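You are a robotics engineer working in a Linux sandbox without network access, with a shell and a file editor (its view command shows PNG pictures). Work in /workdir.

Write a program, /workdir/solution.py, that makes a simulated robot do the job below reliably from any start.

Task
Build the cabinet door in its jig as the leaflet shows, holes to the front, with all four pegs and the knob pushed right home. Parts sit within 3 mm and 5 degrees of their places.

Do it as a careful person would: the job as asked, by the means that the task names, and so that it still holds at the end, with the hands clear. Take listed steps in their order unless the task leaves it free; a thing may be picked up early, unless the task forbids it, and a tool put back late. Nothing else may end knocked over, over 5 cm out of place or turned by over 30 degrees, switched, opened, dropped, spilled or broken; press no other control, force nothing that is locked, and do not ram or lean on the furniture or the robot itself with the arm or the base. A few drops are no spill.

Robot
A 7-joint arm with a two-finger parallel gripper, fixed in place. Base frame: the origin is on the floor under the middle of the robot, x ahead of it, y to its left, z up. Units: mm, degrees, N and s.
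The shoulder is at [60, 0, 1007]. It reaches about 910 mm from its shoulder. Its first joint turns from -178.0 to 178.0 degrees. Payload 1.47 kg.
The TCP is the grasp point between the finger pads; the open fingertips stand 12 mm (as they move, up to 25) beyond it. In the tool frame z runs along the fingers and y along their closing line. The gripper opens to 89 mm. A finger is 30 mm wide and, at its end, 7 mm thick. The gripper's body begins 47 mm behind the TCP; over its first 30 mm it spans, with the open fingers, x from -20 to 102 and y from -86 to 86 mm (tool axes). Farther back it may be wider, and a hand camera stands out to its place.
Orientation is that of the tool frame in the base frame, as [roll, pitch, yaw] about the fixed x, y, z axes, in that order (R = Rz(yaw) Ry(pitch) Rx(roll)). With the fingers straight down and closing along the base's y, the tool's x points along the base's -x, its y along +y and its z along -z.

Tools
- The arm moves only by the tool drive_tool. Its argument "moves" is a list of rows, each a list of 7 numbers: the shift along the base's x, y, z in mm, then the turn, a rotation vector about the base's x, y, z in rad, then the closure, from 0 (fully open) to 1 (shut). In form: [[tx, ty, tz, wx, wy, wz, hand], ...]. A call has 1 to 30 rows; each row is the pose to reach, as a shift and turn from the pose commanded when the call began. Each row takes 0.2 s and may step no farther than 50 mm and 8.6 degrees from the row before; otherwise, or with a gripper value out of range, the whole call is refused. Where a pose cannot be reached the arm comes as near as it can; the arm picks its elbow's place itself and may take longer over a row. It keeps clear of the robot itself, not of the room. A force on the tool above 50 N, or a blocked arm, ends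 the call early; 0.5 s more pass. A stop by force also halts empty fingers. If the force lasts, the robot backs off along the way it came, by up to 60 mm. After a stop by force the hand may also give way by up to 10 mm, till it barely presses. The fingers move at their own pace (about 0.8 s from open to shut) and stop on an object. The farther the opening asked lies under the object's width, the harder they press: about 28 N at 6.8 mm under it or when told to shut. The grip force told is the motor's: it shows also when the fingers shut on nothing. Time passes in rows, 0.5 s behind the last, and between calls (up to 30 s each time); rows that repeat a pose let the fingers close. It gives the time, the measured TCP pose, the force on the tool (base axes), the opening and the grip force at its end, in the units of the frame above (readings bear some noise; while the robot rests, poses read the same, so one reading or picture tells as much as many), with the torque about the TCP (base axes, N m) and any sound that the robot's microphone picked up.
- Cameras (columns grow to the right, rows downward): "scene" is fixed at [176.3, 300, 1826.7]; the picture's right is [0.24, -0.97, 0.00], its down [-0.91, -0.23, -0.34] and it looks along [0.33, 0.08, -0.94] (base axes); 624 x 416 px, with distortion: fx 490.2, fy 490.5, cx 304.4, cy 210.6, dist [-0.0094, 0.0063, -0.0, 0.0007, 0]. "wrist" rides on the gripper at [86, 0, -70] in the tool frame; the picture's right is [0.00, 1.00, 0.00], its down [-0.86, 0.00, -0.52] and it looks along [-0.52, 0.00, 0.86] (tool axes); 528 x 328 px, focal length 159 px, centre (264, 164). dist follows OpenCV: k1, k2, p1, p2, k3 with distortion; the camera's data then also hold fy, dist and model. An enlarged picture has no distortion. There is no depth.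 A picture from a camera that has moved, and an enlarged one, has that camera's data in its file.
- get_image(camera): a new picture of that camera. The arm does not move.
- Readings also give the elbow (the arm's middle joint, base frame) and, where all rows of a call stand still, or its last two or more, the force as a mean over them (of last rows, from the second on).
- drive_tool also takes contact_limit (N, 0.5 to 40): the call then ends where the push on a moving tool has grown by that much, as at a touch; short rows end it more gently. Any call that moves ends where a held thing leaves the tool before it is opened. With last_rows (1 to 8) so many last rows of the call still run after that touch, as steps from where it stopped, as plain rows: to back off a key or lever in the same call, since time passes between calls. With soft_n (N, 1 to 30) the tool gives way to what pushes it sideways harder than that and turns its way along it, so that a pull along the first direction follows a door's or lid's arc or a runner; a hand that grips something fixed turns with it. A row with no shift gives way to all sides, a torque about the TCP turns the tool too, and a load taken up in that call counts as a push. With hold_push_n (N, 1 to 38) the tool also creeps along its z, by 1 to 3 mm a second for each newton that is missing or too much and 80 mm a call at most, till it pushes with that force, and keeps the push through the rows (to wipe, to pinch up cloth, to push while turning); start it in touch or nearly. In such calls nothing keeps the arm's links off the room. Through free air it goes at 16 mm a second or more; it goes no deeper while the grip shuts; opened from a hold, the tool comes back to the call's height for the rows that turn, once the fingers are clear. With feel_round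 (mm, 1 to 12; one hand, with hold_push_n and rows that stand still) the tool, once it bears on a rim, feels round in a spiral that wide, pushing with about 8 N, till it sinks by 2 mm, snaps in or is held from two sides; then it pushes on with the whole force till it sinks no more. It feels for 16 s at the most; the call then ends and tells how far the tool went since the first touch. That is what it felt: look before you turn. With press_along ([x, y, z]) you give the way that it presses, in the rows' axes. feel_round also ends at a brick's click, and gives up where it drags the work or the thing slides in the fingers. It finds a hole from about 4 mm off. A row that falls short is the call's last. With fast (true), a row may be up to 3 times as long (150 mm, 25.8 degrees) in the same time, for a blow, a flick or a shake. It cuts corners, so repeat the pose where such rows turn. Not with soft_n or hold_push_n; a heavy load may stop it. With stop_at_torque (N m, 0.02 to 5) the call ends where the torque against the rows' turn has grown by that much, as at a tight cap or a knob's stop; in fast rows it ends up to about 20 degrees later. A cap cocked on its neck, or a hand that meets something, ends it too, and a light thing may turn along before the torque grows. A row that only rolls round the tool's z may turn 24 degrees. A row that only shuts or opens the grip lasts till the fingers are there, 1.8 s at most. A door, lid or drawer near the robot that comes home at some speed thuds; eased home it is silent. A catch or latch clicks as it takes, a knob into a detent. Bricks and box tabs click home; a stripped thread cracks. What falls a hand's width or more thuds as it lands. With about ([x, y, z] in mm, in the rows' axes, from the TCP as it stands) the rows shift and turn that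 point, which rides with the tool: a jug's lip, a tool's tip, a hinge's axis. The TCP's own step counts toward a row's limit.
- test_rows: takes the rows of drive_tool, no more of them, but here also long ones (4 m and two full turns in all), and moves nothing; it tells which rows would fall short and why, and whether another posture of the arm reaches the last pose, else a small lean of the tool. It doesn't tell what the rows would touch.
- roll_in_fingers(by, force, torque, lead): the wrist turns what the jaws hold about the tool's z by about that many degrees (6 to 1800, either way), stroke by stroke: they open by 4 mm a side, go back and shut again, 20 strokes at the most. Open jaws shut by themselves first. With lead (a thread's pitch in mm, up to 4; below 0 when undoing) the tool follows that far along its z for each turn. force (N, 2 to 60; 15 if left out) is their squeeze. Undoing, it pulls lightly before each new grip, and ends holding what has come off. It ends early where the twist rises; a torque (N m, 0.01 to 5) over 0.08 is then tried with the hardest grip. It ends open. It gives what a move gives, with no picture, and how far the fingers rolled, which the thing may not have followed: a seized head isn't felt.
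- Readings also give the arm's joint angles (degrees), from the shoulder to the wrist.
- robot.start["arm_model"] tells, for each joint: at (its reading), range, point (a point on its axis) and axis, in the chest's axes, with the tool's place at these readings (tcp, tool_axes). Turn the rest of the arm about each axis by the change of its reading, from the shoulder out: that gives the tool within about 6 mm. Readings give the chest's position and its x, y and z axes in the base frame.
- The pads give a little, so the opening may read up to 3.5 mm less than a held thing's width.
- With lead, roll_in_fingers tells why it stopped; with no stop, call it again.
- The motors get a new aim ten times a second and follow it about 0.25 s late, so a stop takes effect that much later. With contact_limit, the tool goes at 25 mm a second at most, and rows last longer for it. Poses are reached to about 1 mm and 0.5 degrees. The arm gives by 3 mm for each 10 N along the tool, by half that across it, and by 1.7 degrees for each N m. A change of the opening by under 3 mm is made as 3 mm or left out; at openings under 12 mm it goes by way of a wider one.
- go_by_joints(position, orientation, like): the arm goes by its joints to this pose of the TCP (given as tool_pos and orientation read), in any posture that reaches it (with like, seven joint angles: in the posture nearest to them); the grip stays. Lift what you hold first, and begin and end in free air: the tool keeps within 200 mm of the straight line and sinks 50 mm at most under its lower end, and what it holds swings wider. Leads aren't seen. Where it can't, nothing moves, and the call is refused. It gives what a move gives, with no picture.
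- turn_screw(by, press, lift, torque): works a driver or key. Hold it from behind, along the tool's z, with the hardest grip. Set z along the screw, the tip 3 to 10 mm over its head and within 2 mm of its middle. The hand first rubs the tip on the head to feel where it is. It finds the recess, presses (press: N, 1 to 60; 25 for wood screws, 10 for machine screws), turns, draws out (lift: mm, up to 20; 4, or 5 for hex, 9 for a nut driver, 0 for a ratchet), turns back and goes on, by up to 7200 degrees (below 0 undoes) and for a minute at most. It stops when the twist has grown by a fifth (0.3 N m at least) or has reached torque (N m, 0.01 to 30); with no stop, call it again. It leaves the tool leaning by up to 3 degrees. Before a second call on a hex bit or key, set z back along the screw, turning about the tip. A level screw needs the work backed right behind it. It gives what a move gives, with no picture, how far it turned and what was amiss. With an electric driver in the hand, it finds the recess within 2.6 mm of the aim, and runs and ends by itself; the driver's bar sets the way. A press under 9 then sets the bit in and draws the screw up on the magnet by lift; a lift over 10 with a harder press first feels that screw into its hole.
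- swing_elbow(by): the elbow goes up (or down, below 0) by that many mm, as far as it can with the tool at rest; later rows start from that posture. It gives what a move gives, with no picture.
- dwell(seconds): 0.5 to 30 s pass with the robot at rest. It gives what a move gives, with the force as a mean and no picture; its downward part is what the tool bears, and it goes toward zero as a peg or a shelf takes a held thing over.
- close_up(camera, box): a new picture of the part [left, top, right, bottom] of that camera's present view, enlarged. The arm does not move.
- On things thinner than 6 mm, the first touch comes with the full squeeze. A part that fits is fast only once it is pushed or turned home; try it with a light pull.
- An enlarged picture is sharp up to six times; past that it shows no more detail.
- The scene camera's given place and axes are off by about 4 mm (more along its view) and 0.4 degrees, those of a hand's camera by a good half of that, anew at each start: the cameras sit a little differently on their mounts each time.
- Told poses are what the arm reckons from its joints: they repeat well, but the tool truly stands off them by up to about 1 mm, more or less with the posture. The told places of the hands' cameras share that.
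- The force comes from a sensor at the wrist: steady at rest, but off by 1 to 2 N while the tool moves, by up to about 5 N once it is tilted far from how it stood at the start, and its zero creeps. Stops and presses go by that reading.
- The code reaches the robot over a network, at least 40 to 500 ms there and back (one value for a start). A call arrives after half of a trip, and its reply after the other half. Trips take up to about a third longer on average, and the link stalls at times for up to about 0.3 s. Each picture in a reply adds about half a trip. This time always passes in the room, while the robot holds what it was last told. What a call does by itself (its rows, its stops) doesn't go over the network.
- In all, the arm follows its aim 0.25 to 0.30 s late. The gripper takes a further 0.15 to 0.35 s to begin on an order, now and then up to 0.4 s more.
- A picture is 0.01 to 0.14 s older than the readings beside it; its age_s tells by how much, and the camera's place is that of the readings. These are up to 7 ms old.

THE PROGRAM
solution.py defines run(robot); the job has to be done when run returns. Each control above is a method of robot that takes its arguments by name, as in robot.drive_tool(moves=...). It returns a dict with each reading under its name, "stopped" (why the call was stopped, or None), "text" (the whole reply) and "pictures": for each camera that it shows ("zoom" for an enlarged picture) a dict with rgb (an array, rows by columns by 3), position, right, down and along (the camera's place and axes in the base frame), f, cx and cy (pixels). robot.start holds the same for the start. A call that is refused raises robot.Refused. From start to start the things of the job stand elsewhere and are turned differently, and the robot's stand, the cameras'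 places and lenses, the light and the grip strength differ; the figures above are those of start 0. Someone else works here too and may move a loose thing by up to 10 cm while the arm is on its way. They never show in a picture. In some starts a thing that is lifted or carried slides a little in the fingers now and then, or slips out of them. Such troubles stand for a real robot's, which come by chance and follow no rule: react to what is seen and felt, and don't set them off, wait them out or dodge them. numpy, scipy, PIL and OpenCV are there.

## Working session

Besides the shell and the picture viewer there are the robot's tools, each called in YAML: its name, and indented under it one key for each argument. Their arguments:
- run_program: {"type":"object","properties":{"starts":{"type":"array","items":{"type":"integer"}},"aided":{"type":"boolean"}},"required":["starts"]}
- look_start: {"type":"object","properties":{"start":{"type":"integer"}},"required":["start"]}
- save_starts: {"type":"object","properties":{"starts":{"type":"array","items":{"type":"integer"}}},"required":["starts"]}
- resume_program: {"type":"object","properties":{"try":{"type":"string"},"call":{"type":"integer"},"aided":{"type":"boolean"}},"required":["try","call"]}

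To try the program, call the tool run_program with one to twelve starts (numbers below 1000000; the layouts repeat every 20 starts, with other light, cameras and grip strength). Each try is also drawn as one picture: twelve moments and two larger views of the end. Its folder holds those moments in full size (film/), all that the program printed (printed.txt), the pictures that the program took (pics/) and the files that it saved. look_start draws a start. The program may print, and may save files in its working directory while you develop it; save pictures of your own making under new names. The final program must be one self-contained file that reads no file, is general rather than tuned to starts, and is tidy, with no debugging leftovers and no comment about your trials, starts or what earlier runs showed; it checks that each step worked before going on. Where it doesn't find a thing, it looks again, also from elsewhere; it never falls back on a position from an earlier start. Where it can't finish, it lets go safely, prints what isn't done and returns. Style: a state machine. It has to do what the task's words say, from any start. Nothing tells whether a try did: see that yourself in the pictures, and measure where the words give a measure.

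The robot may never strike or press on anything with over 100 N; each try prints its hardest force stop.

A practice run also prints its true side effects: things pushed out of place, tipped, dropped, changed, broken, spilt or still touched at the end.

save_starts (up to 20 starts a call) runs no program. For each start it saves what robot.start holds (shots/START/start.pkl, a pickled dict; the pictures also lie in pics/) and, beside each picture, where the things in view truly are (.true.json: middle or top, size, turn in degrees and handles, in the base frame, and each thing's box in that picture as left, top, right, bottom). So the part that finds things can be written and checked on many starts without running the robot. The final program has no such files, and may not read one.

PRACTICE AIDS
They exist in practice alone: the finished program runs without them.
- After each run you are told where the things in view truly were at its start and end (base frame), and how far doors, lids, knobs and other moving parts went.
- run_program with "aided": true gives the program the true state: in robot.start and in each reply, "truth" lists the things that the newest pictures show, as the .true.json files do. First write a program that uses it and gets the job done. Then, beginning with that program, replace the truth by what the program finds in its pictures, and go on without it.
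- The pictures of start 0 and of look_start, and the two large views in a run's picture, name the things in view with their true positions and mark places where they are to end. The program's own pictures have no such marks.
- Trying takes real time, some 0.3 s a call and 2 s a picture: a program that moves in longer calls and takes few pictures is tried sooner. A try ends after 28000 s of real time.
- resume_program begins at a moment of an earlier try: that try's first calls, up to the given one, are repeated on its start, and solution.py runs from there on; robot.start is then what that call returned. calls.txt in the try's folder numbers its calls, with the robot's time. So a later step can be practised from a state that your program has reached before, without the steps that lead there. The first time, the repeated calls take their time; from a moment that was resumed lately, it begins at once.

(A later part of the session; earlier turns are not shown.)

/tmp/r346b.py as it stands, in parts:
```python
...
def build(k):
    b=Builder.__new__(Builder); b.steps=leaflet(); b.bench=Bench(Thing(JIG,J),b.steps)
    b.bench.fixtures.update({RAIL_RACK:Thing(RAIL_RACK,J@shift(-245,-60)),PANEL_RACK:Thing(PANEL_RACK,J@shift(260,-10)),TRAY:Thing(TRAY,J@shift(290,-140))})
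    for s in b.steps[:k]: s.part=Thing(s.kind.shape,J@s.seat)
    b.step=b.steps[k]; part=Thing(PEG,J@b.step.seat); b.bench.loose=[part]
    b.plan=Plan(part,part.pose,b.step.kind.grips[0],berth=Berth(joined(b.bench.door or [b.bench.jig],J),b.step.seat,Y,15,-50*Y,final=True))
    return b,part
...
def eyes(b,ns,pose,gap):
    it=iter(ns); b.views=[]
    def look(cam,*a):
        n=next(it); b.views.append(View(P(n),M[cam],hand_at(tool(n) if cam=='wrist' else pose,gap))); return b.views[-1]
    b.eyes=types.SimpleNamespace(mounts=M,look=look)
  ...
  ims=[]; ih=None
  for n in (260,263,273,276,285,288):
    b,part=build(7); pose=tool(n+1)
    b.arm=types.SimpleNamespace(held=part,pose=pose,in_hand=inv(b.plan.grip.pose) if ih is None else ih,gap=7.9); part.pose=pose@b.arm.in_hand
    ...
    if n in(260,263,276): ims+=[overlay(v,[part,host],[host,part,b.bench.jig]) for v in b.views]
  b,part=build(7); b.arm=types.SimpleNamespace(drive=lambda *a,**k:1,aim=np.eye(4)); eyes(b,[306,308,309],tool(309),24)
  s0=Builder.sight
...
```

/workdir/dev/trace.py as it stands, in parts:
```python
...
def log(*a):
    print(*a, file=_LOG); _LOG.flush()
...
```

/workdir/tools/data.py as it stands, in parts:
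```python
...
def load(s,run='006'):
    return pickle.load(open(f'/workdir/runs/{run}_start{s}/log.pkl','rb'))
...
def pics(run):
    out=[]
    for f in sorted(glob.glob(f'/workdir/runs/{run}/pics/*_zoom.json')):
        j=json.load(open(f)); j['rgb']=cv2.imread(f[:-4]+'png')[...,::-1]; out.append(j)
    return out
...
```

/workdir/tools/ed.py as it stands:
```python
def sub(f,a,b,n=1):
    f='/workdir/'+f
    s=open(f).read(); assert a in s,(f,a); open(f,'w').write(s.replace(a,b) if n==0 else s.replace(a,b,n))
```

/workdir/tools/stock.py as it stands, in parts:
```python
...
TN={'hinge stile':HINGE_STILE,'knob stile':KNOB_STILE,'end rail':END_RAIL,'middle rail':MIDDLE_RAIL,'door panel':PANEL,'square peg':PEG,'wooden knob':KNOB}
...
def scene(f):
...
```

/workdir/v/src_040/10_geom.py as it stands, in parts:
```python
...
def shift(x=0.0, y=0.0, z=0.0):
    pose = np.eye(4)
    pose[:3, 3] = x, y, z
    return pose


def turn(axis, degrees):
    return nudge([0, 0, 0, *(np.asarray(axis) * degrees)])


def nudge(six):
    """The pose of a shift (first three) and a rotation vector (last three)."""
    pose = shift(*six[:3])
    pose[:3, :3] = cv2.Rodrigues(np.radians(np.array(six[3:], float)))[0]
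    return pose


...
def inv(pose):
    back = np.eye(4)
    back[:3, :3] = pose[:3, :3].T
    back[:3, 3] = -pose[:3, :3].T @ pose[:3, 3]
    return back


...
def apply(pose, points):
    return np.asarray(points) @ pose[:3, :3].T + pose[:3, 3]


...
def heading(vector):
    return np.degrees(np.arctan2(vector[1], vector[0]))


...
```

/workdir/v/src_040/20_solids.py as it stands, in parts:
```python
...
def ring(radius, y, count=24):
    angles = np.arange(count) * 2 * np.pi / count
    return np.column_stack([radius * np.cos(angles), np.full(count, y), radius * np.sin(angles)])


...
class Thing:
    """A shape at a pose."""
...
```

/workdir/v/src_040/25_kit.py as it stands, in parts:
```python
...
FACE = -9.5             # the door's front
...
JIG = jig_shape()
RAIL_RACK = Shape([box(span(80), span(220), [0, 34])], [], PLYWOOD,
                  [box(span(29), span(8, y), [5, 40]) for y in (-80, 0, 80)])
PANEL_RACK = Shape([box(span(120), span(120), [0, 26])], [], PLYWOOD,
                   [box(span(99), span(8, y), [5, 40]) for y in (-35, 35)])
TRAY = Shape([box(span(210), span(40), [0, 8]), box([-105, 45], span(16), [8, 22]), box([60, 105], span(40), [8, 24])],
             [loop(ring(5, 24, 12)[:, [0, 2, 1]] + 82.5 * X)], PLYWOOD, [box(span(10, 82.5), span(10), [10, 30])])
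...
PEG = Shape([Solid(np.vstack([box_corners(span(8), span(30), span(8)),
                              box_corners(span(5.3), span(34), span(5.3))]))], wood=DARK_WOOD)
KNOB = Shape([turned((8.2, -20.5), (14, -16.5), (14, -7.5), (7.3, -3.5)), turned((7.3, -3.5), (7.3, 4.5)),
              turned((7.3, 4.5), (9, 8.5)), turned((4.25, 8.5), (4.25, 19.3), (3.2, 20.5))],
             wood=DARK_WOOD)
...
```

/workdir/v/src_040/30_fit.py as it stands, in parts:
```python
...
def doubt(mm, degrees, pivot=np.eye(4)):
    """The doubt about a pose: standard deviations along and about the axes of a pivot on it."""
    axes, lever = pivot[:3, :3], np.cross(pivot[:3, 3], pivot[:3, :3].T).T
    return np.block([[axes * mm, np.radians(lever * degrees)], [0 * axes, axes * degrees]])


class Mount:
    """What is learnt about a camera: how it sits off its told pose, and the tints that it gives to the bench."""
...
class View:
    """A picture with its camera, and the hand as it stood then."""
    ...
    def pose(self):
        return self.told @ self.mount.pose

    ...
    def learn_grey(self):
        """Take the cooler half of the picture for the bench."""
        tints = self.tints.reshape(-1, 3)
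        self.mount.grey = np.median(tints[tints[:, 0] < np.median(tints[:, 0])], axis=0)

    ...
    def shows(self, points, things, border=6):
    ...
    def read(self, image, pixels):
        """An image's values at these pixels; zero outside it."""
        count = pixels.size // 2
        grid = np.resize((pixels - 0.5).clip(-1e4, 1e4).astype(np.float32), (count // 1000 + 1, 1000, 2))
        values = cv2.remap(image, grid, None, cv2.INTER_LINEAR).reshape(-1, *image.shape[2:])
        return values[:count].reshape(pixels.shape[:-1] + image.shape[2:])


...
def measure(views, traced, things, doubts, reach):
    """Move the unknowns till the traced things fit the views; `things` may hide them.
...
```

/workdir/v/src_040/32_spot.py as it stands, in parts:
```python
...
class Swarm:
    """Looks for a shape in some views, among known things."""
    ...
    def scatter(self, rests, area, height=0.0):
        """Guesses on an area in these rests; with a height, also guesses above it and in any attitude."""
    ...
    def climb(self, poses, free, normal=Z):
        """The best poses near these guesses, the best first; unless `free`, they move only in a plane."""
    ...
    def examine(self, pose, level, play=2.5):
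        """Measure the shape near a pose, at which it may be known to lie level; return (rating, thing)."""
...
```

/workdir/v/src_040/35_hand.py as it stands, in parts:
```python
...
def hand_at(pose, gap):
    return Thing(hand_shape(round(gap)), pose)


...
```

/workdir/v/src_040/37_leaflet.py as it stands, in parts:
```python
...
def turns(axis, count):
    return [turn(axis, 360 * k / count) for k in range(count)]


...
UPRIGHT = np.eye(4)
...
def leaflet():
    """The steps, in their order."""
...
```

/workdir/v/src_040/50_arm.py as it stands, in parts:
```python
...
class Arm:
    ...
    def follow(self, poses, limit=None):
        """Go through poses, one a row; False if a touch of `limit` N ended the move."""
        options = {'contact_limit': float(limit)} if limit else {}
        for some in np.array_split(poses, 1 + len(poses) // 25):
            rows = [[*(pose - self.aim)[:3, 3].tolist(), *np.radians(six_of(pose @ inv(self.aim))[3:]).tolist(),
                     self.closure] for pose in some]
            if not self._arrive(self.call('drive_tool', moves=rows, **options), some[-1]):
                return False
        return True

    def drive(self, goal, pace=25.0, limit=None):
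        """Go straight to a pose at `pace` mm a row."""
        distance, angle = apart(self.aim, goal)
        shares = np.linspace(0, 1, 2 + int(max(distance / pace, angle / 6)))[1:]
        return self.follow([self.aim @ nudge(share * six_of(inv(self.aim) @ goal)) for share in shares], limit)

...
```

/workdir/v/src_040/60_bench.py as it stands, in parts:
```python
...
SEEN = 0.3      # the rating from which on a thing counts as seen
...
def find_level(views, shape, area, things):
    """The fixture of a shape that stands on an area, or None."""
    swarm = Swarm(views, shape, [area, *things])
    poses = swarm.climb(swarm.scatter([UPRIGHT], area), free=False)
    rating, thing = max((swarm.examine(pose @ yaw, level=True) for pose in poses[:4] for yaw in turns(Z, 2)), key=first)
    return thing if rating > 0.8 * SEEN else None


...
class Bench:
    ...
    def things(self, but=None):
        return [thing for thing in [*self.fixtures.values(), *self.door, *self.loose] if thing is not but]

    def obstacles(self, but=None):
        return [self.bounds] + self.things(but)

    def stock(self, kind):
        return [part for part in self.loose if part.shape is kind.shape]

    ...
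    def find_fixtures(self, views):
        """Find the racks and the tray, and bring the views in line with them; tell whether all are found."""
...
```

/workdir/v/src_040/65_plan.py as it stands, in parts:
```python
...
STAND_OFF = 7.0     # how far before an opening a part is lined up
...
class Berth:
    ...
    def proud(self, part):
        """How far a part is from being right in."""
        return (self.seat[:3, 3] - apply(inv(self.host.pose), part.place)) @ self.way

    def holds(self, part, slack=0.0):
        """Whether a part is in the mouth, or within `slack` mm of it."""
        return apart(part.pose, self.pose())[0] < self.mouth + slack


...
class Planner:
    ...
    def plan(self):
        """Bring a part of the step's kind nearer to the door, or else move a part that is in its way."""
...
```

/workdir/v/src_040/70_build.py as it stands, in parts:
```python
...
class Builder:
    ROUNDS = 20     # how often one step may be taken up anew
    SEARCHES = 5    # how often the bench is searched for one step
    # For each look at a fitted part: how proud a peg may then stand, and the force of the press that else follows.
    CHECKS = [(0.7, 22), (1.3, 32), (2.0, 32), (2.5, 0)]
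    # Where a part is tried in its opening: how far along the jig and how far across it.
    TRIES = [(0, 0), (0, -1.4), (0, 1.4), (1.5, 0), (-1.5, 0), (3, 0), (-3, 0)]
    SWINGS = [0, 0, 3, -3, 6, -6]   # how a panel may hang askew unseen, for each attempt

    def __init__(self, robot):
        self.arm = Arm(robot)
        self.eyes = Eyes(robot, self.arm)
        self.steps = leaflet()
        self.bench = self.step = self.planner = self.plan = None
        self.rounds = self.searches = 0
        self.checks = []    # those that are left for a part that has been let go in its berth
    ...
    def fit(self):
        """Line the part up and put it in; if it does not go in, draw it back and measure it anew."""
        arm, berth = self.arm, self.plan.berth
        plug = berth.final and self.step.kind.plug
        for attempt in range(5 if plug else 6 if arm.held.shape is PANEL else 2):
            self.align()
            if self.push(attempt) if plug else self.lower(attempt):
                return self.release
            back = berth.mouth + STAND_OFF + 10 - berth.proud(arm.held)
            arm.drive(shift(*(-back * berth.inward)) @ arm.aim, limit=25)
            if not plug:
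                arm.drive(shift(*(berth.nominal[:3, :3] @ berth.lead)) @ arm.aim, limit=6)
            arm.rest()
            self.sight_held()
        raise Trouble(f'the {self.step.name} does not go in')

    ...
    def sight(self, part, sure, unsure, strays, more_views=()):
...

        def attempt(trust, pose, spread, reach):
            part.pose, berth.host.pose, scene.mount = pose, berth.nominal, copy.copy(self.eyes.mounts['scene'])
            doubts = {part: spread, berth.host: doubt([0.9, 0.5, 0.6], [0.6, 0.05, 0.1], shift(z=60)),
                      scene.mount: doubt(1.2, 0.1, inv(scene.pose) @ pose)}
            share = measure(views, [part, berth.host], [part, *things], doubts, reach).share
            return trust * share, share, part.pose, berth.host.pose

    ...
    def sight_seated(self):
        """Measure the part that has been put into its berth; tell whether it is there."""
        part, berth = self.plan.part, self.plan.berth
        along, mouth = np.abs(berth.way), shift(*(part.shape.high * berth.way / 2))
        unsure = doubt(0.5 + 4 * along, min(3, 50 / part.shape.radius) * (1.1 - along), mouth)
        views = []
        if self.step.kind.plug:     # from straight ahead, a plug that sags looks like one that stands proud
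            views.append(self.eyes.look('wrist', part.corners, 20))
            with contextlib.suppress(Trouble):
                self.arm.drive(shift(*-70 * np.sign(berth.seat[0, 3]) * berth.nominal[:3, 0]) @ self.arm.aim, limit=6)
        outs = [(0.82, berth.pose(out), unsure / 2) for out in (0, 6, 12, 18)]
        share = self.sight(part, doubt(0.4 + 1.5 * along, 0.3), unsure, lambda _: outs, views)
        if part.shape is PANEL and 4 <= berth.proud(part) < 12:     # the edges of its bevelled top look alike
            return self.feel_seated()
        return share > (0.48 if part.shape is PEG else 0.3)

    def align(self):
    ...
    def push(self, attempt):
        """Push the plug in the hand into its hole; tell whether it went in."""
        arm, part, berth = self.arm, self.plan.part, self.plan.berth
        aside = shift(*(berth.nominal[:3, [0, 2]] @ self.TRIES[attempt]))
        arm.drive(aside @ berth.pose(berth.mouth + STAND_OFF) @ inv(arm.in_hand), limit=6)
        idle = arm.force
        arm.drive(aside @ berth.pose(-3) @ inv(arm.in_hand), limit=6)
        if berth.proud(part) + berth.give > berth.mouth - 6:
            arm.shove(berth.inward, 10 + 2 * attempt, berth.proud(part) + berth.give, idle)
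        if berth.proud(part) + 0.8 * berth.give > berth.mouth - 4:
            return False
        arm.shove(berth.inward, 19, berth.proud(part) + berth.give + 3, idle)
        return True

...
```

```bash
cd /workdir; df -h /workdir | tail -1; cat > tools/fixt.py <<'E'
# fixt.py RUN... : find the fixtures in the first tour, against their true places
import sys; A_=sys.argv[1:]; main=__name__=='__main__'; __name__='x'
exec(open('/workdir/tools/stock.py').read())
def first_tour(run):
    f=f'/workdir/data/first_{run}.pkl'
    if not os.path.exists(f):
        n=0
        for l in open(f'/workdir/runs/{run}/log.txt'):
            if m:=re.match(r'   #(\d+)',l): n=int(m[1])
            if l.startswith('== look_around'): a=n
            if ' stock ' in l: mounts=[np.array(eval(x)) for x in re.findall(r'array\((\[.*?\])\)',l)]; break
        g=open(f'/workdir/runs/{run}/rec0.pkl','rb'); R=[pickle.load(g) for _ in range(n+5)]
        m=[t for c in R[1:30] for t in c[2].get('truth') or [] if t['name']=='middle rail'][0]; Y_=turn(Z,round(m['yaw']/45)*45)
        J=shift(*(np.array(m['centre'])-apply(Y_,[-245,-60,89])))@Y_; pics=[]; truth={}
        for k,(c,args,r) in enumerate(R[1:]):
            if c!='close_up': last=r
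            elif k>=a:
                pics.append((args['camera'],r['pictures']['zoom'],last['tool_pos'],last['orientation'],last['finger_gap']))
                for t in r.get('truth') or []:
                    if t['name'] in TN: truth[(t['name'],*np.round(np.array(t['centre'])/4))]=t
        pickle.dump(dict(J=J,grey=pics[0][1],pics=pics,step='hinge stile',mounts=mounts,truth=list(truth.values())),open(f,'wb'))
    d=pickle.load(open(f,'rb')); M=Mount(False); M.pose=nudge(d['mounts'][0]); View(d['grey'],M).learn_grey(); own={}; views=[]
    for cam,p,pos,ori,gap in d['pics']:
        T=shift(*pos); T[:3,:3]=Rotation.from_euler('xyz',ori,degrees=True).as_matrix()
        if cam=='wrist': views.append(View(p,own.setdefault(tuple(pos),copy.copy(M)),hand_at(T,gap)))
    return Bench(Thing(JIG,d['J']),STEPS),views
STEPS=leaflet()
AT={RAIL_RACK:[-245,-60,0],PANEL_RACK:[260,-10,0],TRAY:[290,-140,0]}
if main:
    for run in A_:
        b,views=first_tour(run); b.find_fixtures(views)
        e=[apply(inv(b.jig.pose),b.fixtures[s].place)-AT[s] if s in b.fixtures else np.full(3,99.) for s in AT]
        print(run,'ok' if np.abs(e).max()<2.5 else np.round(e,1).ravel(),flush=True)
E
export OMP_NUM_THREADS=1; RUNS=$(ls runs/02[6-9]*/rec0.pkl runs/03*/rec0.pkl runs/042*/rec0.pkl | cut -d/ -f2); echo $RUNS > /tmp/runs.txt; wc -w /tmp/runs.txt; time (cat /tmp/runs.txt | xargs -P 2 -n 8 python3 tools/fixt.py > /tmp/fx.txt 2>&1); grep -c "ok$" /tmp/fx.txt; grep -v "ok$" /tmp/fx.txt | cut -c1-160 | tail -20
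```

```text
/dev/vda        252G   21G   61G  26% /
116 /tmp/runs.txt
103
  File "/workdir/tools/fixt.py", line 12, in first_tour
    g=open(f'/workdir/runs/{run}/rec0.pkl','rb'); R=[pickle.load(g) for _ in range(n+5)]
                                                     ~~~~~~~~~~~^^^
EOFError: Ran out of input
Traceback (most recent call last):
  File "/workdir/tools/fixt.py", line 31, in <module>
    b,views=first_tour(run); b.find_fixtures(views)
            ~~~~~~~~~~^^^^^
  File "/workdir/tools/fixt.py", line 21, in first_tour
    pickle.dump(dict(J=J,grey=pics[0][1],pics=pics,step='hinge stile',mounts=mounts,truth=list(truth.values())),open(f,'wb'))
                                                                             ^^^^^^
UnboundLocalError: cannot access local variable 'mounts' where it is not associated with a value
Traceback (most recent call last):
  File "/workdir/tools/fixt.py", line 31, in <module>
    b,views=first_tour(run); b.find_fixtures(views)
            ~~~~~~~~~~^^^^^
  File "/workdir/tools/fixt.py", line 12, in first_tour
    g=open(f'/workdir/runs/{run}/rec0.pkl','rb'); R=[pickle.load(g) for _ in range(n+5)]
                                                     ~~~~~~~~~~~^^^
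EOFError: Ran out of input
real	8m29.861s
user	16m30.758s
sys	0m4.208s
```

```bash
cd /workdir && export OMP_NUM_THREADS=1; grep 346 /tmp/fx.txt; grep -v "ok$" /tmp/fx.txt | grep "^0"; cat > /tmp/t346.py <<'E'
__name__='x'
exec(open('/workdir/tools/fixt.py').read())
b,views=first_tour('042_start346'); J=b.jig.pose
b.fixtures.update({RAIL_RACK:Thing(RAIL_RACK,J@shift(-245,-60)),PANEL_RACK:Thing(PANEL_RACK,J@shift(260,-10))})
swarm=Swarm(views,TRAY,[b.top,*b.obstacles()])
for k in range(8):
    poses=swarm.climb(swarm.scatter([UPRIGHT],b.top),free=False)
    r=[swarm.examine(p@y,level=True) for p in poses[:4] for y in turns(Z,2)]
    print([(round(float(x),2),int(apply(inv(J),t.place)[0].round()),int(abs(heading((inv(J)@t.pose)[:3,0])))) for x,t in r])
for x in (-25,-20,-15,-10,-6,0,6,10,15,20,25):
    r,t=swarm.examine(J@shift(290+x,-140),True); t2=Thing(TRAY,J@shift(290+x,-140)); f=measure(views,[t2],b.things(),{t2:doubt([8,3,.5],[0,0,1])},20); print(x,round(r,2),apply(inv(J),t.place),round(f.support,2),apply(inv(J),t2.place))
E
python3 /tmp/t346.py
```

```text
042_start346 ok
026_start100 [99.  99.  99.   0.7 -0.  -0.2  0.7 -0.1 -0.5]
[(0.46, 292, 0), (0.25, 292, 179), (0.25, 305, 0), (0.21, 304, 179), (0.25, 292, 179), (0.46, 292, 0), (0.21, 304, 179), (0.25, 305, 0)]
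[(0.46, 292, 0), (0.25, 292, 179), (0.25, 305, 0), (0.21, 304, 179), (0.25, 292, 179), (0.46, 292, 0), (0.21, 304, 179), (0.26, 302, 0)]
[(0.46, 292, 0), (0.25, 292, 179), (0.26, 302, 0), (0.21, 304, 179), (0.23, 293, 179), (0.46, 292, 0), (0.21, 304, 179), (0.26, 302, 0)]
[(0.46, 292, 0), (0.25, 292, 179), (0.26, 302, 0), (0.21, 304, 179), (0.25, 292, 179), (0.46, 292, 0), (0.21, 304, 179), (0.26, 302, 0)]
[(0.46, 292, 0), (0.25, 292, 179), (0.27, 302, 0), (0.21, 304, 179), (0.25, 292, 179), (0.46, 292, 0), (0.21, 304, 179), (0.25, 305, 0)]
[(0.46, 292, 0), (0.25, 292, 179), (0.25, 305, 0), (0.21, 304, 179), (0.24, 292, 179), (0.46, 292, 0), (0.2, 304, 179), (0.25, 305, 0)]
[(0.46, 292, 0), (0.25, 292, 179), (0.26, 302, 0), (0.21, 304, 179), (0.25, 292, 179), (0.46, 292, 0), (0.2, 304, 179), (0.25, 305, 0)]
[(0.46, 292, 0), (0.25, 292, 179), (0.26, 302, 0), (0.21, 304, 179), (0.26, 291, 179), (0.46, 292, 0), (0.21, 304, 179), (0.25, 305, 0)]
-25 0.15 [ 263.6  -139.14   -2.02] 0.29 [ 273.81 -139.2    -1.59]
-20 0.22 [ 273.71 -139.12   -1.73] 0.29 [ 273.74 -139.21   -1.57]
-15 0.23 [ 273.79 -139.1    -1.75] 0.5 [ 291.55 -139.19   -1.35]
-10 0.23 [ 282.43 -139.11   -1.74] 0.51 [ 291.55 -139.2    -1.34]
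-6 0.23 [ 283.37 -139.08   -1.83] 0.51 [ 291.55 -139.19   -1.34]
0 0.46 [ 291.64 -139.13   -1.48] 0.5 [ 291.57 -139.19   -1.35]
6 0.46 [ 291.7  -139.14   -1.47] 0.51 [ 291.56 -139.19   -1.35]
10 0.28 [ 296.82 -139.15   -1.7 ] 0.5 [ 291.57 -139.19   -1.34]
15 0.25 [ 304.94 -139.06   -1.6 ] 0.51 [ 291.56 -139.19   -1.34]
20 0.25 [ 309.76 -139.07   -1.63] 0.51 [ 291.56 -139.19   -1.34]
25 0.22 [ 314.34 -139.1    -1.7 ] 0.3 [ 314.17 -139.14   -1.71]
```

```bash
cd /workdir && export OMP_NUM_THREADS=1; python3 - <<'E'
exec(open('tools/ed.py').read())
sub('src/60_bench.py',"""    poses = swarm.climb(swarm.scatter([UPRIGHT], area), free=False)
    rating, thing = max((swarm.examine(pose @ yaw, level=True) for pose in poses[:4] for yaw in turns(Z, 2)), key=first)
    return thing if rating > 0.8 * SEEN else None
""","""
    def best(poses):
        return max((swarm.examine(pose @ yaw, level=True) for pose in poses for yaw in turns(Z, 2)), key=first)

    _, thing = best(swarm.climb(swarm.scatter([UPRIGHT], area), free=False)[:4])
    rating, thing = best(thing.pose @ shift(x) for x in (-14, -7, 0, 7, 14))    # one step of it may pass for the next
    return thing if rating > 0.8 * SEEN else None
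""")
E
cat > /tmp/vis.py <<'E'
import sys; sys.argv=['x']
exec(open('/tmp/r346b.py').read())
p=dict(st['pictures']['wrist']); m=Mount(False)
for k,gs in ((7,[0,6]),(9,[0]),(11,[0,2,4,17,32,44])):
  b,part=build(k); seat=b.step.seat; part.shape=b.step.kind.shape
  for g in gs:
    grip=b.step.kind.grips[g]; out=[]
    for lead in ([0,-50,0],[0,-30,30],[0,-20,50],[0,-20,65],[25,-30,0],[35,-30,0],[35,-20,15],[45,-30,0],[45,-40,20],[55,-40,0],[60,-50,0]):
        lead=np.array(lead)*[-np.sign(seat[0,3]),1,1]
        part.pose=J@shift(*(lead-(b.step.kind.mouth+7)*Y))@seat; T=part.pose@grip.pose
        v=View(p,m,hand_at(T,grip.width)); v.told=T@on
        pts=apply(J,np.array([seat[0,3],FACE-.2,seat[2,3]])+ring(7,0))
        out.append(int(100*v.shows(pts,[part]).mean()))
    print(k,g,out)
E
python3 /tmp/vis.py; grep -n "lead" src/*.py
```

```text
[ 1.08  2.04  5.29  0.13 -0.23 -0.15]
7 0 [87, 37, 83, 100, 0, 29, 75, 54, 100, 58, 58]
7 6 [83, 37, 87, 100, 0, 37, 79, 70, 100, 75, 70]
9 0 [87, 37, 83, 100, 0, 29, 75, 54, 100, 58, 58]
11 0 [100, 0, 0, 0, 50, 0, 0, 0, 0, 0, 0]
11 2 [100, 0, 37, 100, 33, 0, 0, 0, 0, 0, 0]
11 4 [0, 100, 100, 100, 0, 0, 29, 37, 62, 70, 87]
11 17 [100, 0, 29, 100, 33, 0, 0, 0, 0, 0, 0]
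11 32 [100, 0, 12, 100, 33, 0, 0, 0, 0, 0, 0]
11 44 [0, 100, 100, 100, 4, 0, 8, 12, 45, 54, 62]
src/65_plan.py:18:    lead: np.ndarray        # from where it is brought before the mouth
src/65_plan.py:34:        return self.host.pose @ shift(*(self.lead - (self.mouth + STAND_OFF) * self.way)) @ self.seat
src/65_plan.py:234:        """A plan to the door, else to a perch from which one leads on, among so many groups; or None."""
src/65_plan.py:243:    def _leads_on(self, part, berth, sequel):
src/65_plan.py:253:        return self._best([part], handles, berths, lambda berth: self._leads_on(part, berth, sequel))
src/65_plan.py:293:            if self._leads_on(plan.part, plan.berth, lambda: self._homeward([plan.part], 2)):
src/70_build.py:191:                arm.drive(shift(*(berth.nominal[:3, :3] @ berth.lead)) @ arm.aim, limit=6)
```

```bash
cd /workdir && cat > /tmp/retry.py <<'E'
import re,sys,glob
for f in sorted(sum((glob.glob(f'/workdir/runs/{r}*/log.txt') for r in sys.argv[1:]),[])):
    cur=[]; st=None
    for l in open(f):
        if m:=re.match(r'== (\w+) (.*?) cpu',l):
            st,name=m[1],m[2]
            if st=='grasp': cur=[]
        if m:=re.match(r'  (M\d+) sight ([\d.]+) (PEG|KNOB) at \[(.*?)\] d \[(.*?)\] \[(.*?)\] .*host \[(.*?)\] proud (\S+)',l):
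            h=m[7].split(); a=m[4].split(); cur.append('%s%s h(%s,%s) p(%s,%s) pitch%s'%(st[:2],m[1][1:],h[0],h[2],a[0],a[2],m[6].split()[0]))
            if st=='check' and len(cur)>4: print(f[14:-8],name,' | '.join(cur[:3]+cur[-2:])); cur=[]
E
python3 /tmp/retry.py 027 028 029 03 042
```

```text
028_start141 lower left peg ca033 h(0.2,0.4) p(-127.6,71.2) pitch-0. | fi034 h(0.5,-0.) p(-126.7,70.5) pitch-0. | fi035 h(0.7,0.) p(-128.1,70.8) pitch-0.1 | fi039 h(1.,0.1) p(-126.5,69.9) pitch0.1 | ch040 h(0.1,0.2) p(-127.1,70.) pitch0.3
028_start141 upper left peg ca046 h(0.2,0.2) p(-127.5,209.4) pitch-0. | fi047 h(0.3,-0.1) p(-127.9,209.6) pitch-0.1 | fi048 h(0.2,0.) p(-127.9,209.5) pitch0.3 | fi051 h(0.1,-0.1) p(-126.5,209.7) pitch-0. | ch052 h(0.1,-0.5) p(-127.4,210.4) pitch0.
028_start150 lower right peg ca037 h(0.,-0.2) p(127.,70.3) pitch0. | fi038 h(0.4,-0.) p(128.1,70.4) pitch0. | fi039 h(-0.3,-0.3) p(126.9,69.9) pitch0.3 | fi040 h(0.2,-0.) p(126.9,69.9) pitch0.3 | ch041 h(-0.2,-0.1) p(127.9,69.4) pitch0.2
028_start151 lower left peg ca032 h(-0.7,0.2) p(-127.7,70.6) pitch-0. | fi033 h(-1.,0.2) p(-128.5,70.1) pitch0.1 | fi034 h(-0.9,0.) p(-128.8,70.) pitch1.4 | fi035 h(-0.7,0.) p(-129.4,70.6) pitch-0.1 | ch036 h(-0.7,0.3) p(-127.7,70.3) pitch0.1
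033_start240 lower left peg ca032 h(-0.9,0.1) p(-127.7,70.7) pitch0.1 | fi033 h(-1.4,-0.2) p(-128.,70.3) pitch0.1 | fi034 h(-1.2,-0.1) p(-128.6,70.) pitch0.2 | fi035 h(-0.7,0.) p(-129.3,69.9) pitch0.2 | ch036 h(-0.6,0.1) p(-128.6,69.5) pitch0.1
033_start241 lower left peg ca032 h(-1.,0.2) p(-127.,70.7) pitch0.1 | fi033 h(-1.,0.3) p(-127.6,70.5) pitch0.1 | fi034 h(-1.2,-0.1) p(-128.6,70.5) pitch0.3 | fi037 h(-1.,-0.2) p(-128.5,70.5) pitch1.4 | ch038 h(-0.8,-0.) p(-128.2,69.7) pitch0.
033_start254 lower right peg ca035 h(-1.,-0.1) p(127.6,70.2) pitch-0.2 | fi036 h(-0.1,0.) p(127.1,69.8) pitch0. | fi037 h(-0.,-0.) p(127.7,69.4) pitch1.8 | fi040 h(-0.7,-0.) p(126.9,70.6) pitch0.2 | ch041 h(-0.5,-0.1) p(127.3,69.8) pitch0.2
034_start263 lower left peg ca032 h(-1.2,0.3) p(-128.2,69.4) pitch0. | fi033 h(-1.4,0.2) p(-128.3,69.8) pitch-0.2 | fi034 h(-1.3,0.) p(-129.6,70.5) pitch0.2 | fi035 h(-1.5,-0.) p(-128.9,70.2) pitch0.3 | ch036 h(-0.9,0.1) p(-128.3,69.8) pitch0.1
034_start265 lower right peg ca038 h(-0.7,-0.4) p(128.1,71.3) pitch-0. | fi039 h(-0.3,0.1) p(126.4,70.6) pitch0.1 | fi040 h(0.1,0.1) p(128.,69.9) pitch0. | fi043 h(-0.1,0.1) p(127.7,70.5) pitch0.2 | ch044 h(-1.3,-0.4) p(126.6,70.) pitch-0.1
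036_start289 lower left peg ca031 h(-0.3,0.2) p(-127.1,70.) pitch-0.1 | fi032 h(-0.6,0.2) p(-127.3,70.3) pitch0.2 | fi033 h(-0.6,0.2) p(-127.8,70.8) pitch0.2 | fi035 h(-0.4,-0.1) p(-129.,69.8) pitch-0. | ch036 h(-0.8,0.3) p(-128.1,69.7) pitch0.3
039_start318 lower left peg ca049 h(-1.2,0.4) p(-127.8,70.4) pitch-0. | fi050 h(-1.2,0.5) p(-128.4,70.1) pitch-0. | fi051 h(-1.5,0.1) p(-129.5,70.2) pitch1.5 | fi052 h(-1.3,0.2) p(-128.6,69.7) pitch-0.3 | ch053 h(-1.,0.2) p(-128.5,69.6) pitch0.1
039_start319 lower left peg ca058 h(-0.5,0.1) p(-127.2,70.5) pitch-0.2 | fi059 h(-0.4,0.1) p(-127.8,70.7) pitch0.1 | fi060 h(-0.8,-0.) p(-127.7,69.8) pitch0.3 | fi063 h(-0.4,-0.1) p(-128.5,69.9) pitch0.1 | ch064 h(-0.4,-0.1) p(-128.3,69.7) pitch0.1
039_start321 lower right peg ca046 h(0.3,0.5) p(127.6,69.4) pitch-0.1 | fi047 h(0.1,0.6) p(126.8,71.4) pitch0.2 | fi048 h(0.8,0.5) p(128.2,70.) pitch0.3 | fi049 h(0.4,0.5) p(128.3,70.9) pitch0.1 | ch050 h(0.6,0.5) p(128.5,70.1) pitch0.2
042_start346 lower right peg ca038 h(-0.,-0.) p(127.3,71.1) pitch-0.2 | fi039 h(-0.2,0.1) p(126.8,72.) pitch4. | fi040 h(-0.4,0.) p(127.5,70.1) pitch0.1 | fi044 h(-0.4,0.3) p(127.4,70.) pitch-0.1 | ch045 h(0.3,0.1) p(127.6,70.1) pitch0.1
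042_start346 upper left peg ca048 h(-0.5,0.3) p(-127.6,210.7) pitch-0.1 | fi049 h(-0.5,0.2) p(-128.3,209.7) pitch-1.6 | fi050 h(-0.6,-0.) p(-128.2,209.4) pitch-0.9 | fi051 h(-0.6,0.4) p(-127.7,209.8) pitch-0.1 | ch052 h(-0.3,0.3) p(-127.8,209.5) pitch0.3
```

```bash
cd /workdir && for r in 033_start241 039_start319; do awk '/== fit lower left peg/,/== release lower left/' runs/$r/log.txt | grep -v "TRUE [ekhmd]" | sed 's/ drive / /; s/r0 //; s/gap [0-9.]*//; s/contact_limit//; s/ err.*host/ host/; s/   */ /g; s/TRUE square peg/T/' | cut -c1-130 | head -52; echo; done
```

```text
== fit lower left peg cpu 52 
 #261 t495 n2 [-0.7 49.2 -0.7] {'': 6.0} -> [-127.4 -59.2 84.9] F [0 0 0] 
 T [-128. -32.9 70. ] y180 t90
 M033 sight 0.68 PEG at [-127.6 -33.3 70.5] d [0.5 0.3 0.2] [ 0.1 0. -0.1] host [-1. -0.3 0.3 -0.2 0. -0. ] proud 21.8
 #264 t498 n1 [-0.5 0. -0.1] {'': 6.0} -> [-128.4 -59.4 85.4] F [0 0 0] 
 T [-128.7 -33.6 70. ] y180 t90
 #265 t499 n2 [ 0. 25. -0.1] {'': 6.0} -> [-128.4 -50.8 84.7] F [0 0 0] stopped in row 2: touch 
 T [-127.9 -24.4 69. ] y180 t90
 #266 t500 n1 [0. 3. 0.2] -> [-128.5 -50.6 84.9] F [ 1 -6 2] 
 T [-127.9 -24.4 70. ] y180 t91
 #267 t501 n1 [0.3 2. 0.5] -> [-128.5 -50.5 85.1] F [ 0 -11 4] 
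 T [-128.6 -23.7 70. ] y180 t91
 #268 t502 n1 [-0.4 -4.6 -0.4] -> [-128.4 -50.3 85.3] F [ 0 0 -1] 
 T [-128.6 -23.7 70. ] y180 t90
 #269 t504 n1 [ -0. -19.1 0.1] {'': 25.0} -> [-128.2 -69.1 85.8] F [0 0 0] 
 T [-128. -42.8 71. ] y180 t90
 M034 sight 0.73 PEG at [-128.6 -42.3 70.5] d [-0.3 0.8 -0.9] [ 0.3 -0. 0. ] host [-1.2 -0.3 -0.1 -0.2 0. 0. ] proud 30.6
 #272 t507 n1 [-0.1 8.8 -0.3] {'': 6.0} -> [-129.3 -60.4 85.3] F [0 0 0] 
 T [-129.4 -34.3 70. ] y180 t91
 M035 sight 0.67 PEG at [-129.7 -33.8 69.9] d [0. 0. 0.1] [0.1 0. 0. ] host [-1.3 -0.4 -0.1 -0.2 0. 0. ] proud 22.2
 #275 t509 n1 [ 0.4 0.1 -1.4] {'': 6.0} -> [-128.1 -60.6 83.3] F [0 0 0] 
 T [-128. -34.3 68. ] y179 t91
 #276 t511 n2 [-0. 25. -0.1] {'': 6.0} -> [-128.4 -52. 83.8] F [0 0 0] stopped in row 2: touch 
 T [-127.9 -25.8 68. ] y180 t90
 #277 t512 n1 [-0. 3. -0.1] -> [-128.6 -50.5 84.3] F [ 0 -4 3] 
 T [-128.6 -25.1 69. ] y180 t89
 #278 t513 n1 [0.2 3. 0.6] -> [-128.5 -50.5 84.5] F [ 0 -9 4] 
 T [-128.6 -25.1 69. ] y180 t90
 #279 t514 n1 [-0. 1.5 1.1] -> [-128.6 -50.2 84.7] F [ 0 -13 5] 
 T [-129.4 -24.4 69. ] y179 t90
 #280 t516 n2 [-0.4 -5.7 -0.8] -> [-128.5 -50.3 84.4] F [0 0 0] 
 T [-128.6 -23.7 69. ] y180 t89
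 #281 t517 n1 [ 0. -19.9 0.1] {'': 25.0} -> [-128.5 -70.1 84.5] F [0 0 0] 
 T [-128.7 -43.5 69. ] y180 t89
 T [-128.7 -43.5 70. ] y180 t89
 M036 sight 0.62 PEG at [-128.5 -43.4 69.1] d [ 0.2 0.1 -0. ] [0. 0. 0.] host [-1. -0.4 0. -0.2 0. -0. ] proud 31.6
 #284 t520 n1 [0.1 9.6 1. ] {'': 6.0} -> [-128.4 -60.4 85.9] F [0 0 0] 
 T [-128. -34.3 71. ] y180 t89
 T [-128.7 -35. 71. ] y180 t89
 M037 sight 0.66 PEG at [-128.5 -34. 70.5] d [ 0. -0.3 -0. ] [ 1.4 0. -0. ] host [-1. -0.2 -0.2 -0.2 0. -0. ] proud 22.5
 #287 t522 n1 [-0.1 0.9 1.6] r1 {'': 6.0} -> [-128.2 -59.4 87.5] F [0 0 0] 
 T [-128.7 -33.6 72. ] y180 t91
 #288 t524 n1 [ 0. 25. -0.1] {'': 6.0} -> [-128.1 -46.9 85.9] F [ 0 1 -2] stopped in row 1: touch 
 T [-128.6 -20.8 70. ] y180 t91
 #289 t525 n1 [ 0. 3. -0.8] -> [-128.3 -45.5 86. ] F [ 1 -4 -1] 
 T [-128.6 -19.4 70. ] y180 t91
 #290 t526 n1 [ 0.4 3. -0.3] -> [-128.3 -45. 85.8] F [ 0 -10 2] 
 #291 t527 n1 [0.1 2.2 1. ] -> [-128.3 -44.2 85.7] F [ 0 -13 3] 
 T [-127.9 -18.7 70. ] y180 t91
 #292 t529 n1 [0.3 1.5 1.4] -> [-128.2 -42.3 86.2] F [ -1 -10 0] 
 T [-128.6 -16.6 70. ] y180 t92
 #293 t530 n1 [-0.2 1.8 -0.3] -> [-128.3 -39.5 86.1] F [ 0 -10 1] 

== fit lower left peg cpu 230 
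 #484 t968 n2 [-0.6 49.9 -0.2] {'': 6.0} -> [-127.4 -58.2 85.1] F [-1 -1 0] 
 T [-127.2 -32.8 70. ] y-180 t90
 T [-128.7 -32.8 71. ] y-180 t90
 M059 sight 0.71 PEG at [-127.8 -32.8 70.7] d [-0.2 0.2 0.7] [ 0.1 -0. -0. ] host [-0.4 0.2 0.1 0. -0. -0. ] proud 21.5
 #487 t969 n1 [ 0.3 -0.4 -0.7] {'': 6.0} -> [-127.8 -58.1 84.4] F [-1 0 0] 
 T [-127.9 -33.5 69. ] y-180 t90
 #488 t970 n2 [ 0. 25. 0.] {'': 6.0} -> [-127.4 -49.9 84.3] F [-1 -1 1] stopped in row 2: touch 
 T [-127.9 -25.1 69. ] y-180 t90
 #489 t971 n1 [-0.1 3. 0.1] -> [-127.5 -49.8 84.3] F [ 0 -7 3] 
 #490 t972 n1 [0.3 1.6 1. ] -> [-127.6 -49.6 84.5] F [ 0 -9 3] 
 T [-127.9 -23.6 70. ] y-180 t90
 #491 t973 n1 [0.3 1.5 0.7] -> [-127.7 -49.4 84.8] F [ 0 -11 2] 
 T [-127.9 -23.6 70. ] y-180 t91
 #492 t974 n2 [-0.5 -5.6 -1.6] -> [-127.9 -48.2 85.1] F [-1 3 -1] 
 T [-127.9 -22.2 70. ] y-180 t90
 #493 t975 n1 [ -0. -20.5 -0. ] {'': 25.0} -> [-127.5 -70. 84.4] F [-1 0 0] 
 T [-127.9 -44.8 70. ] y-180 t90
 M060 sight 0.68 PEG at [-127.7 -44.7 69.8] d [ 0.1 -0.1 -0.2] [ 0.3 -0. -0. ] host [-0.8 -0.3 -0. 0.1 -0. 0.2] proud 32.4
 #496 t977 n1 [-0.4 10.5 0.3] {'': 6.0} -> [-128.2 -59.6 85. ] F [-1 0 0] 
 T [-128.7 -34.2 70. ] y-180 t91
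 M061 sight 0.69 PEG at [-128.2 -34.2 70. ] d [ 0.3 0.1 -0.3] [-0.3 0. -0. ] host [-0.6 -0.2 0.1 0.1 0. 0.2] proud 22.1
 #499 t979 n1 [ 0. -0. -1.3] {'': 6.0} -> [-127.8 -59.8 84.2] F [-1 0 0] 
 T [-128.7 -34.2 69. ] y-180 t91
 #500 t980 n1 [-0.1 25. 0. ] {'': 6.0} -> [-128.6 -50.1 84.3] F [-1 -1 0] stopped in row 1: touch 
 T [-128.7 -24.3 69. ] y-180 t90
 #501 t981 n1 [-0.1 3. 0. ] -> [-128.7 -49.9 84.3] F [ 0 -7 3] 
 #502 t982 n1 [0.2 2.7 1.1] -> [-128.4 -49.3 84.8] F [ 0 -12 4] 
 T [-128.7 -24.3 70. ] y-180 t90
 #503 t982 n1 [0. 1.5 1.1] -> [-128.4 -49.2 84.9] F [ 0 -14 5] 
 #504 t983 n2 [-0.4 -6.4 -0.9] -> [-128.6 -49.4 85. ] F [-2 0 -1] 
 #505 t985 n1 [ 0.1 -20.1 -0. ] {'': 25.0} -> [-127.9 -69.1 85. ] F [-1 0 0] 
 T [-127.9 -43.4 70. ] y-180 t90
 M062 sight 0.66 PEG at [-128. -43.7 70.3] d [-0.5 -0. 0.3] [0.3 0. 0.1] host [-0.9 -0.2 0. 0.1 0. 0. ] proud 31.8
 #508 t986 n1 [-0.2 9.9 -0.2] {'': 6.0} -> [-128.8 -59.6 84.7] F [-1 0 0] 
 T [-128.7 -34.2 70. ] y-180 t90
 M063 sight 0.72 PEG at [-128.5 -34.2 69.9] d [ 0.7 -0. -0.1] [ 0.1 0. -0.1] host [-0.4 -0.3 -0.1 0.1 0. 0. ] proud 22.3
 #511 t988 n1 [0.2 0.2 1.5] {'': 6.0} -> [-128.1 -58.9 86. ] F [-1 0 0] 
 T [-127.9 -33.5 71. ] y-180 t90
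 #512 t990 n2 [-0. 25. 0.] {'': 6.0} -> [-128.1 -45.4 84.9] F [-1 1 -2] stopped in row 2: touch 
 T [-128.7 -20.1 70. ] y-180 t91
 #513 t990 n1 [-0. 3. -0.8] -> [-128.2 -44.2 84.6] F [ 0 -4 0] 
 T [-128.7 -18.7 70. ] y-180 t90
 #514 t991 n1 [0.2 3. 0.1] -> [-128.2 -44.1 84.7] F [ 0 -10 2] 
 #515 t992 n1 [0.5 3. 0.9] -> [-128.3 -40.3 85. ] F [ 0 -7 0] 
 T [-128.7 -14.4 70. ] y-180 t90
 #516 t993 n1 [ 0.3 3. -0.1] -> [-128.1 -37.1 85.3] F [-1 -8 0] 
 T [-128.7 -11.6 70. ] y-180 t90
 #517 t994 n1 [ 0.1 3. -0.2] -> [-128.1 -35.2 84.8] F [ 0 -9 1] 
 T [-128.7 -10.2 70. ] y-180 t90
 #518 t994 n1 [0.3 3. 0.5] -> [-128.1 -34.9 84.9] F [ -1 -15 2] 
 T [-128.7 -10.2 70. ] y-180 t91
```

```bash
cd /workdir && cat > /tmp/entry.py <<'E'
import re,sys,glob,numpy as np
np.set_printoptions(precision=2,suppress=True,linewidth=160)
V=lambda s:np.array(s.split(),float); A=[]
for f in sorted(sum((glob.glob(f'/workdir/runs/{r}*/log.txt') for r in sys.argv[1:]),[])):
    cur=None; st=name=''; k=0
    for l in open(f):
        if m:=re.match(r'== (\w+) (.*?) cpu',l):
            st,name=m[1],m[2]
            if st=='fit': k=0
            if st=='release' and cur: cur[-1]=1
            cur=None
        if 'peg' not in name: continue
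        if m:=re.match(r'  M\d+ sight [\d.]+ PEG at \[(.*?)\] .*host \[(.*?)\]',l):
            h=V(m[2]); seat=np.array([127.5*(1 if 'right' in name else -1),0,70 if 'lower' in name else 210])
            off=V(m[1])-tool-seat-h[:3]-np.cross(np.radians(h[3:]),seat)
        if m:=re.match(r'   #\d+ t\d+ drive n(\d+) \[(.*?)\].*-> \[(.*?)\]',l):
            new=V(m[3])
            if st=='fit' and abs(V(m[2])[1]-25)<.3 and 'limit' in l:
                cur=['lower' in name,k,*(tool+off)[[0,2]],*(new+off),0]; A.append(cur); k+=1
            tool=new
A=np.array(A,float)
for low in (1,0):
    B=A[A[:,0]==low]; print('lower' if low else 'upper',len(B),'by attempt',[(k,int((B[:,1]==k).sum()),int(B[B[:,1]==k,-1].sum())) for k in range(5)])
    for col,n in ((2,'x'),(3,'z')):
        e=[-9,-1,-.6,-.3,0,.3,.6,1,9]; print(' ',n,'start mean',B[B[:,1]==0,col].mean().round(2),[(a,'%d/%d'%((1-B[s,-1]).sum(),s.sum()),'%.1f'%B[s,5].mean()) for a,b in zip(e,e[1:]) if (s:=(B[:,col]>=a)&(B[:,col]<b)).any()])
    print(B[B[:,-1]==0,1:-1])
E
python3 /tmp/entry.py 026 027 028 029 03 042
```

```text
lower 182 by attempt [(0, 163, 149), (1, 13, 7), (2, 6, 6), (3, 0, 0), (4, 0, 0)]
  x start mean 0.02 [(-1, '0/8', '-19.4'), (-0.6, '2/27', '-19.9'), (-0.3, '8/49', '-22.3'), (0, '4/48', '-21.2'), (0.3, '6/41', '-21.9'), (0.6, '0/6', '-21.6'), (1, '0/3', '-19.9')]
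  z start mean 0.29 [(-9, '4/8', '-25.1'), (-1, '2/8', '-24.4'), (-0.6, '0/11', '-22.0'), (-0.3, '3/21', '-22.3'), (0, '4/51', '-21.7'), (0.3, '3/42', '-20.7'), (0.6, '3/26', '-20.2'), (1, '1/15', '-19.3')]
[[  0.     0.2    0.3   -0.4  -25.58   0.3 ]
 [  1.     0.5   -1.7   -0.5  -26.52  -1.5 ]
 [  0.     0.2    0.4   -0.3  -26.82  -0.1 ]
 [  0.     0.5   -0.2   -0.5  -24.44   0.1 ]
 [  0.    -0.     2.2   -0.3  -25.59   2.3 ]
 [  0.     0.3    0.6    0.6  -25.17  -0.3 ]
 [  0.    -0.1    0.7   -0.1  -24.84   0.  ]
 [  1.     0.3   -2.     0.   -25.24  -1.5 ]
 [  0.    -0.4   -0.2   -0.1  -24.09  -0.8 ]
 [  1.     0.3   -1.2    0.   -25.43  -1.3 ]
 [  0.    -0.1    0.1   -0.4  -25.74  -0.1 ]
 [  0.    -0.1    0.4    0.7  -23.7    0.1 ]
 [  1.    -0.2   -1.3    0.8  -24.29  -1.6 ]
 [  0.    -0.1    0.4   -0.2  -24.79  -0.1 ]
 [  0.    -0.3    0.8   -0.5  -25.28  -0.9 ]
 [  0.    -0.3   -0.1    0.1  -24.7   -0.2 ]
 [  1.     0.3   -0.9   -0.5  -23.93  -0.8 ]
 [  0.     0.4    0.1    0.7  -25.28  -0.4 ]
 [  0.    -0.3    0.    -0.1  -24.78  -0.4 ]
 [  1.     0.4   -0.7    0.1  -26.02  -1.2 ]]
upper 162 by attempt [(0, 160, 159), (1, 1, 0), (2, 1, 1), (3, 0, 0), (4, 0, 0)]
  x start mean 0.1 [(-1, '1/6', '-11.1'), (-0.6, '0/12', '-11.1'), (-0.3, '0/40', '-10.7'), (0, '1/58', '-10.7'), (0.3, '0/34', '-10.5'), (0.6, '0/10', '-9.8'), (1, '0/2', '-11.1')]
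  z start mean 0.08 [(-9, '0/2', '-9.5'), (-1, '1/9', '-11.9'), (-0.6, '1/32', '-10.4'), (-0.3, '0/21', '-11.5'), (0, '0/43', '-11.0'), (0.3, '0/34', '-10.4'), (0.6, '0/15', '-9.1'), (1, '0/6', '-10.7')]
[[  0.    -0.7   -0.3   -0.3  -16.41  -0.6 ]
 [  1.     0.2   -0.7    0.   -16.86  -0.3 ]]
```

```bash
cd /workdir && export OMP_NUM_THREADS=1; python3 - <<'E'
exec(open('tools/ed.py').read())
f='src/70_build.py'
sub(f,"""            if not plug:
                arm.drive(shift(*(berth.nominal[:3, :3] @ berth.lead)) @ arm.aim, limit=6)
""","""            arm.drive(berth.porch @ inv(arm.in_hand) if plug else lead @ arm.aim, limit=6)
""")
sub(f,"""        plug = berth.final and self.step.kind.plug
""","""        plug, lead = berth.final and self.step.kind.plug, shift(*(berth.nominal[:3, :3] @ berth.lead))
""")
sub(f,"""
        def attempt(trust, pose, spread, reach):
            part.pose, berth.host.pose, scene.mount = pose, berth.nominal, copy.copy(self.eyes.mounts['scene'])
            doubts = {part: spread, berth.host: doubt([0.9, 0.5, 0.6], [0.6, 0.05, 0.1], shift(z=60)),
""","""        prior, sideways = berth.nominal, 0.9
        if self.arm.held and self.step.kind.plug and berth.holds(part, 2 * STAND_OFF):
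            prior, sideways = berth.host.pose, 0.2      # so near the hole, the fingers hide its sides

        def attempt(trust, pose, spread, reach):
            part.pose, berth.host.pose, scene.mount = pose, prior, copy.copy(self.eyes.mounts['scene'])
            doubts = {part: spread, berth.host: doubt([sideways, 0.5, 0.6], [0.6, 0.05, 0.1], shift(z=60)),
""")
sub(f,"""        return share > (0.48 if part.shape is PEG else 0.3)
""","""        return share > (0.56 if part.shape is PEG else 0.4) and berth.proud(part) > -3
""")
sub(f,"""    TRIES = [(0, 0), (0, -1.4), (0, 1.4), (1.5, 0),""","""    TRIES = [(0, 0), (0, 1.4), (0, -1.4), (1.5, 0),""")
sub(f,"""        aside = shift(*(berth.nominal[:3, [0, 2]] @ self.TRIES[attempt]))
""","""        aside = shift(*(0.7 * berth.nominal[:3, [0, 2]] @ self.TRIES[attempt] + self.SAG * Z))
""")
sub(f,"""    SWINGS = [""","""    SAG = 0.4       # how far the arm sinks as it starts to push a plug
    SWINGS = [""")
E
sed -i 's/^    b,part=build(7); pose=tool(n+1)/    hp=None if ih is None else b.plan.berth.host.pose; b,part=build(7); pose=tool(n+1); b.plan.berth.host.pose=J if hp is None else hp/; s/for n in (260,263,273,276,285,288)/for n in (260,263,276,288)/; s/SimpleNamespace(drive=/SimpleNamespace(held=None,drive=/' /tmp/r346b.py; python3 /tmp/r346b.py 1; sed -n '/def fit/,/def release/p' src/70_build.py
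```

```text
[ 1.08  2.04  5.29  0.13 -0.23 -0.15]
260 tool [-127.14 -109.85   87.73] peg [-126.93  -83.8    70.54    0.18   -0.03   -0.23] host [-0.98  0.25  0.14  0.08 -0.02 -0.02]
263 tool [-127.69  -58.72   87.66] peg [-127.47  -32.7    70.54    0.3    -0.02   -0.33] host [-0.94 -0.04  0.05 -0.16 -0.03 -0.01]
276 tool [-127.62  -61.19   89.18] peg [-127.41  -35.52   71.07   -0.97   -0.15   -0.29] host [-0.93 -0.03  0.22 -0.21 -0.02 -0.06]
288 tool [-127.46  -61.29   90.58] peg [-127.16  -35.3    71.4    -0.39   -0.11   -0.16] host [-0.92 -0.03  0.22 -0.22 -0.02 -0.09]
share 0.4970354860526154
False [-127.88    4.05   70.62   -3.64    0.01   -2.18] -14.510984957759433 [-1.19  1.12  0.01  0.3  -0.03 -0.13]
    def fit(self):
        """Line the part up and put it in; if it does not go in, draw it back and measure it anew."""
        arm, berth = self.arm, self.plan.berth
        plug, lead = berth.final and self.step.kind.plug, shift(*(berth.nominal[:3, :3] @ berth.lead))
        for attempt in range(5 if plug else 6 if arm.held.shape is PANEL else 2):
            self.align()
            if self.push(attempt) if plug else self.lower(attempt):
                return self.release
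            back = berth.mouth + STAND_OFF + 10 - berth.proud(arm.held)
            arm.drive(shift(*(-back * berth.inward)) @ arm.aim, limit=25)
            arm.drive(berth.porch @ inv(arm.in_hand) if plug else lead @ arm.aim, limit=6)
            arm.rest()
            self.sight_held()
        raise Trouble(f'the {self.step.name} does not go in')

    def release(self):
```

```bash
cd /workdir && export OMP_NUM_THREADS=1; python3 - <<'E'
exec(open('tools/ed.py').read())
f='src/70_build.py'
sub(f,"""            arm.drive(berth.porch @ inv(arm.in_hand) if plug else lead @ arm.aim, limit=6)
""","""            arm.drive(shift(*(berth.nominal[:3, :3] @ berth.lead)) @ arm.aim, limit=6)
""")
sub(f,"""        plug, lead = berth.final and self.step.kind.plug, shift(*(berth.nominal[:3, :3] @ berth.lead))
""","""        plug = berth.final and self.step.kind.plug
""")
E
cat > dev/fpeg.py <<'E'
# ======================= dev: pegs let go just before the hole; first attempts that miss =======================
_push = Builder.push; _P = {}
def push(self, attempt):
    arm, berth = self.arm, self.plan.berth
    if not _P:
        rng = np.random.default_rng(int(np.asarray(arm.robot.start['pictures']['scene']['rgb']).sum()) % 100000)
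        _P.update(drop={int(rng.choice([7, 8])), int(rng.choice([9, 10]))}, miss={7, 8, 9, 10, 11})
    k = self.steps.index(self.step)
    if k in _P['drop']:
        _P['drop'].remove(k); _P['miss'].remove(k)
        arm.drive(berth.pose(berth.mouth + 1) @ inv(arm.in_hand), limit=6)
        log('** own release before the hole', self.step.name); return True
    if k in _P['miss']:
        _P['miss'].remove(k); log('** own miss', self.step.name); return False
    return _push(self, attempt)
Builder.push = push
E
./mk.sh dev && python3 tools/smoke.py 028_start148 2>&1 | tail -1; ./mk.sh dev dev/fpeg.py
```

```text
smoke ok up to call 70 EndOfRecord()
```

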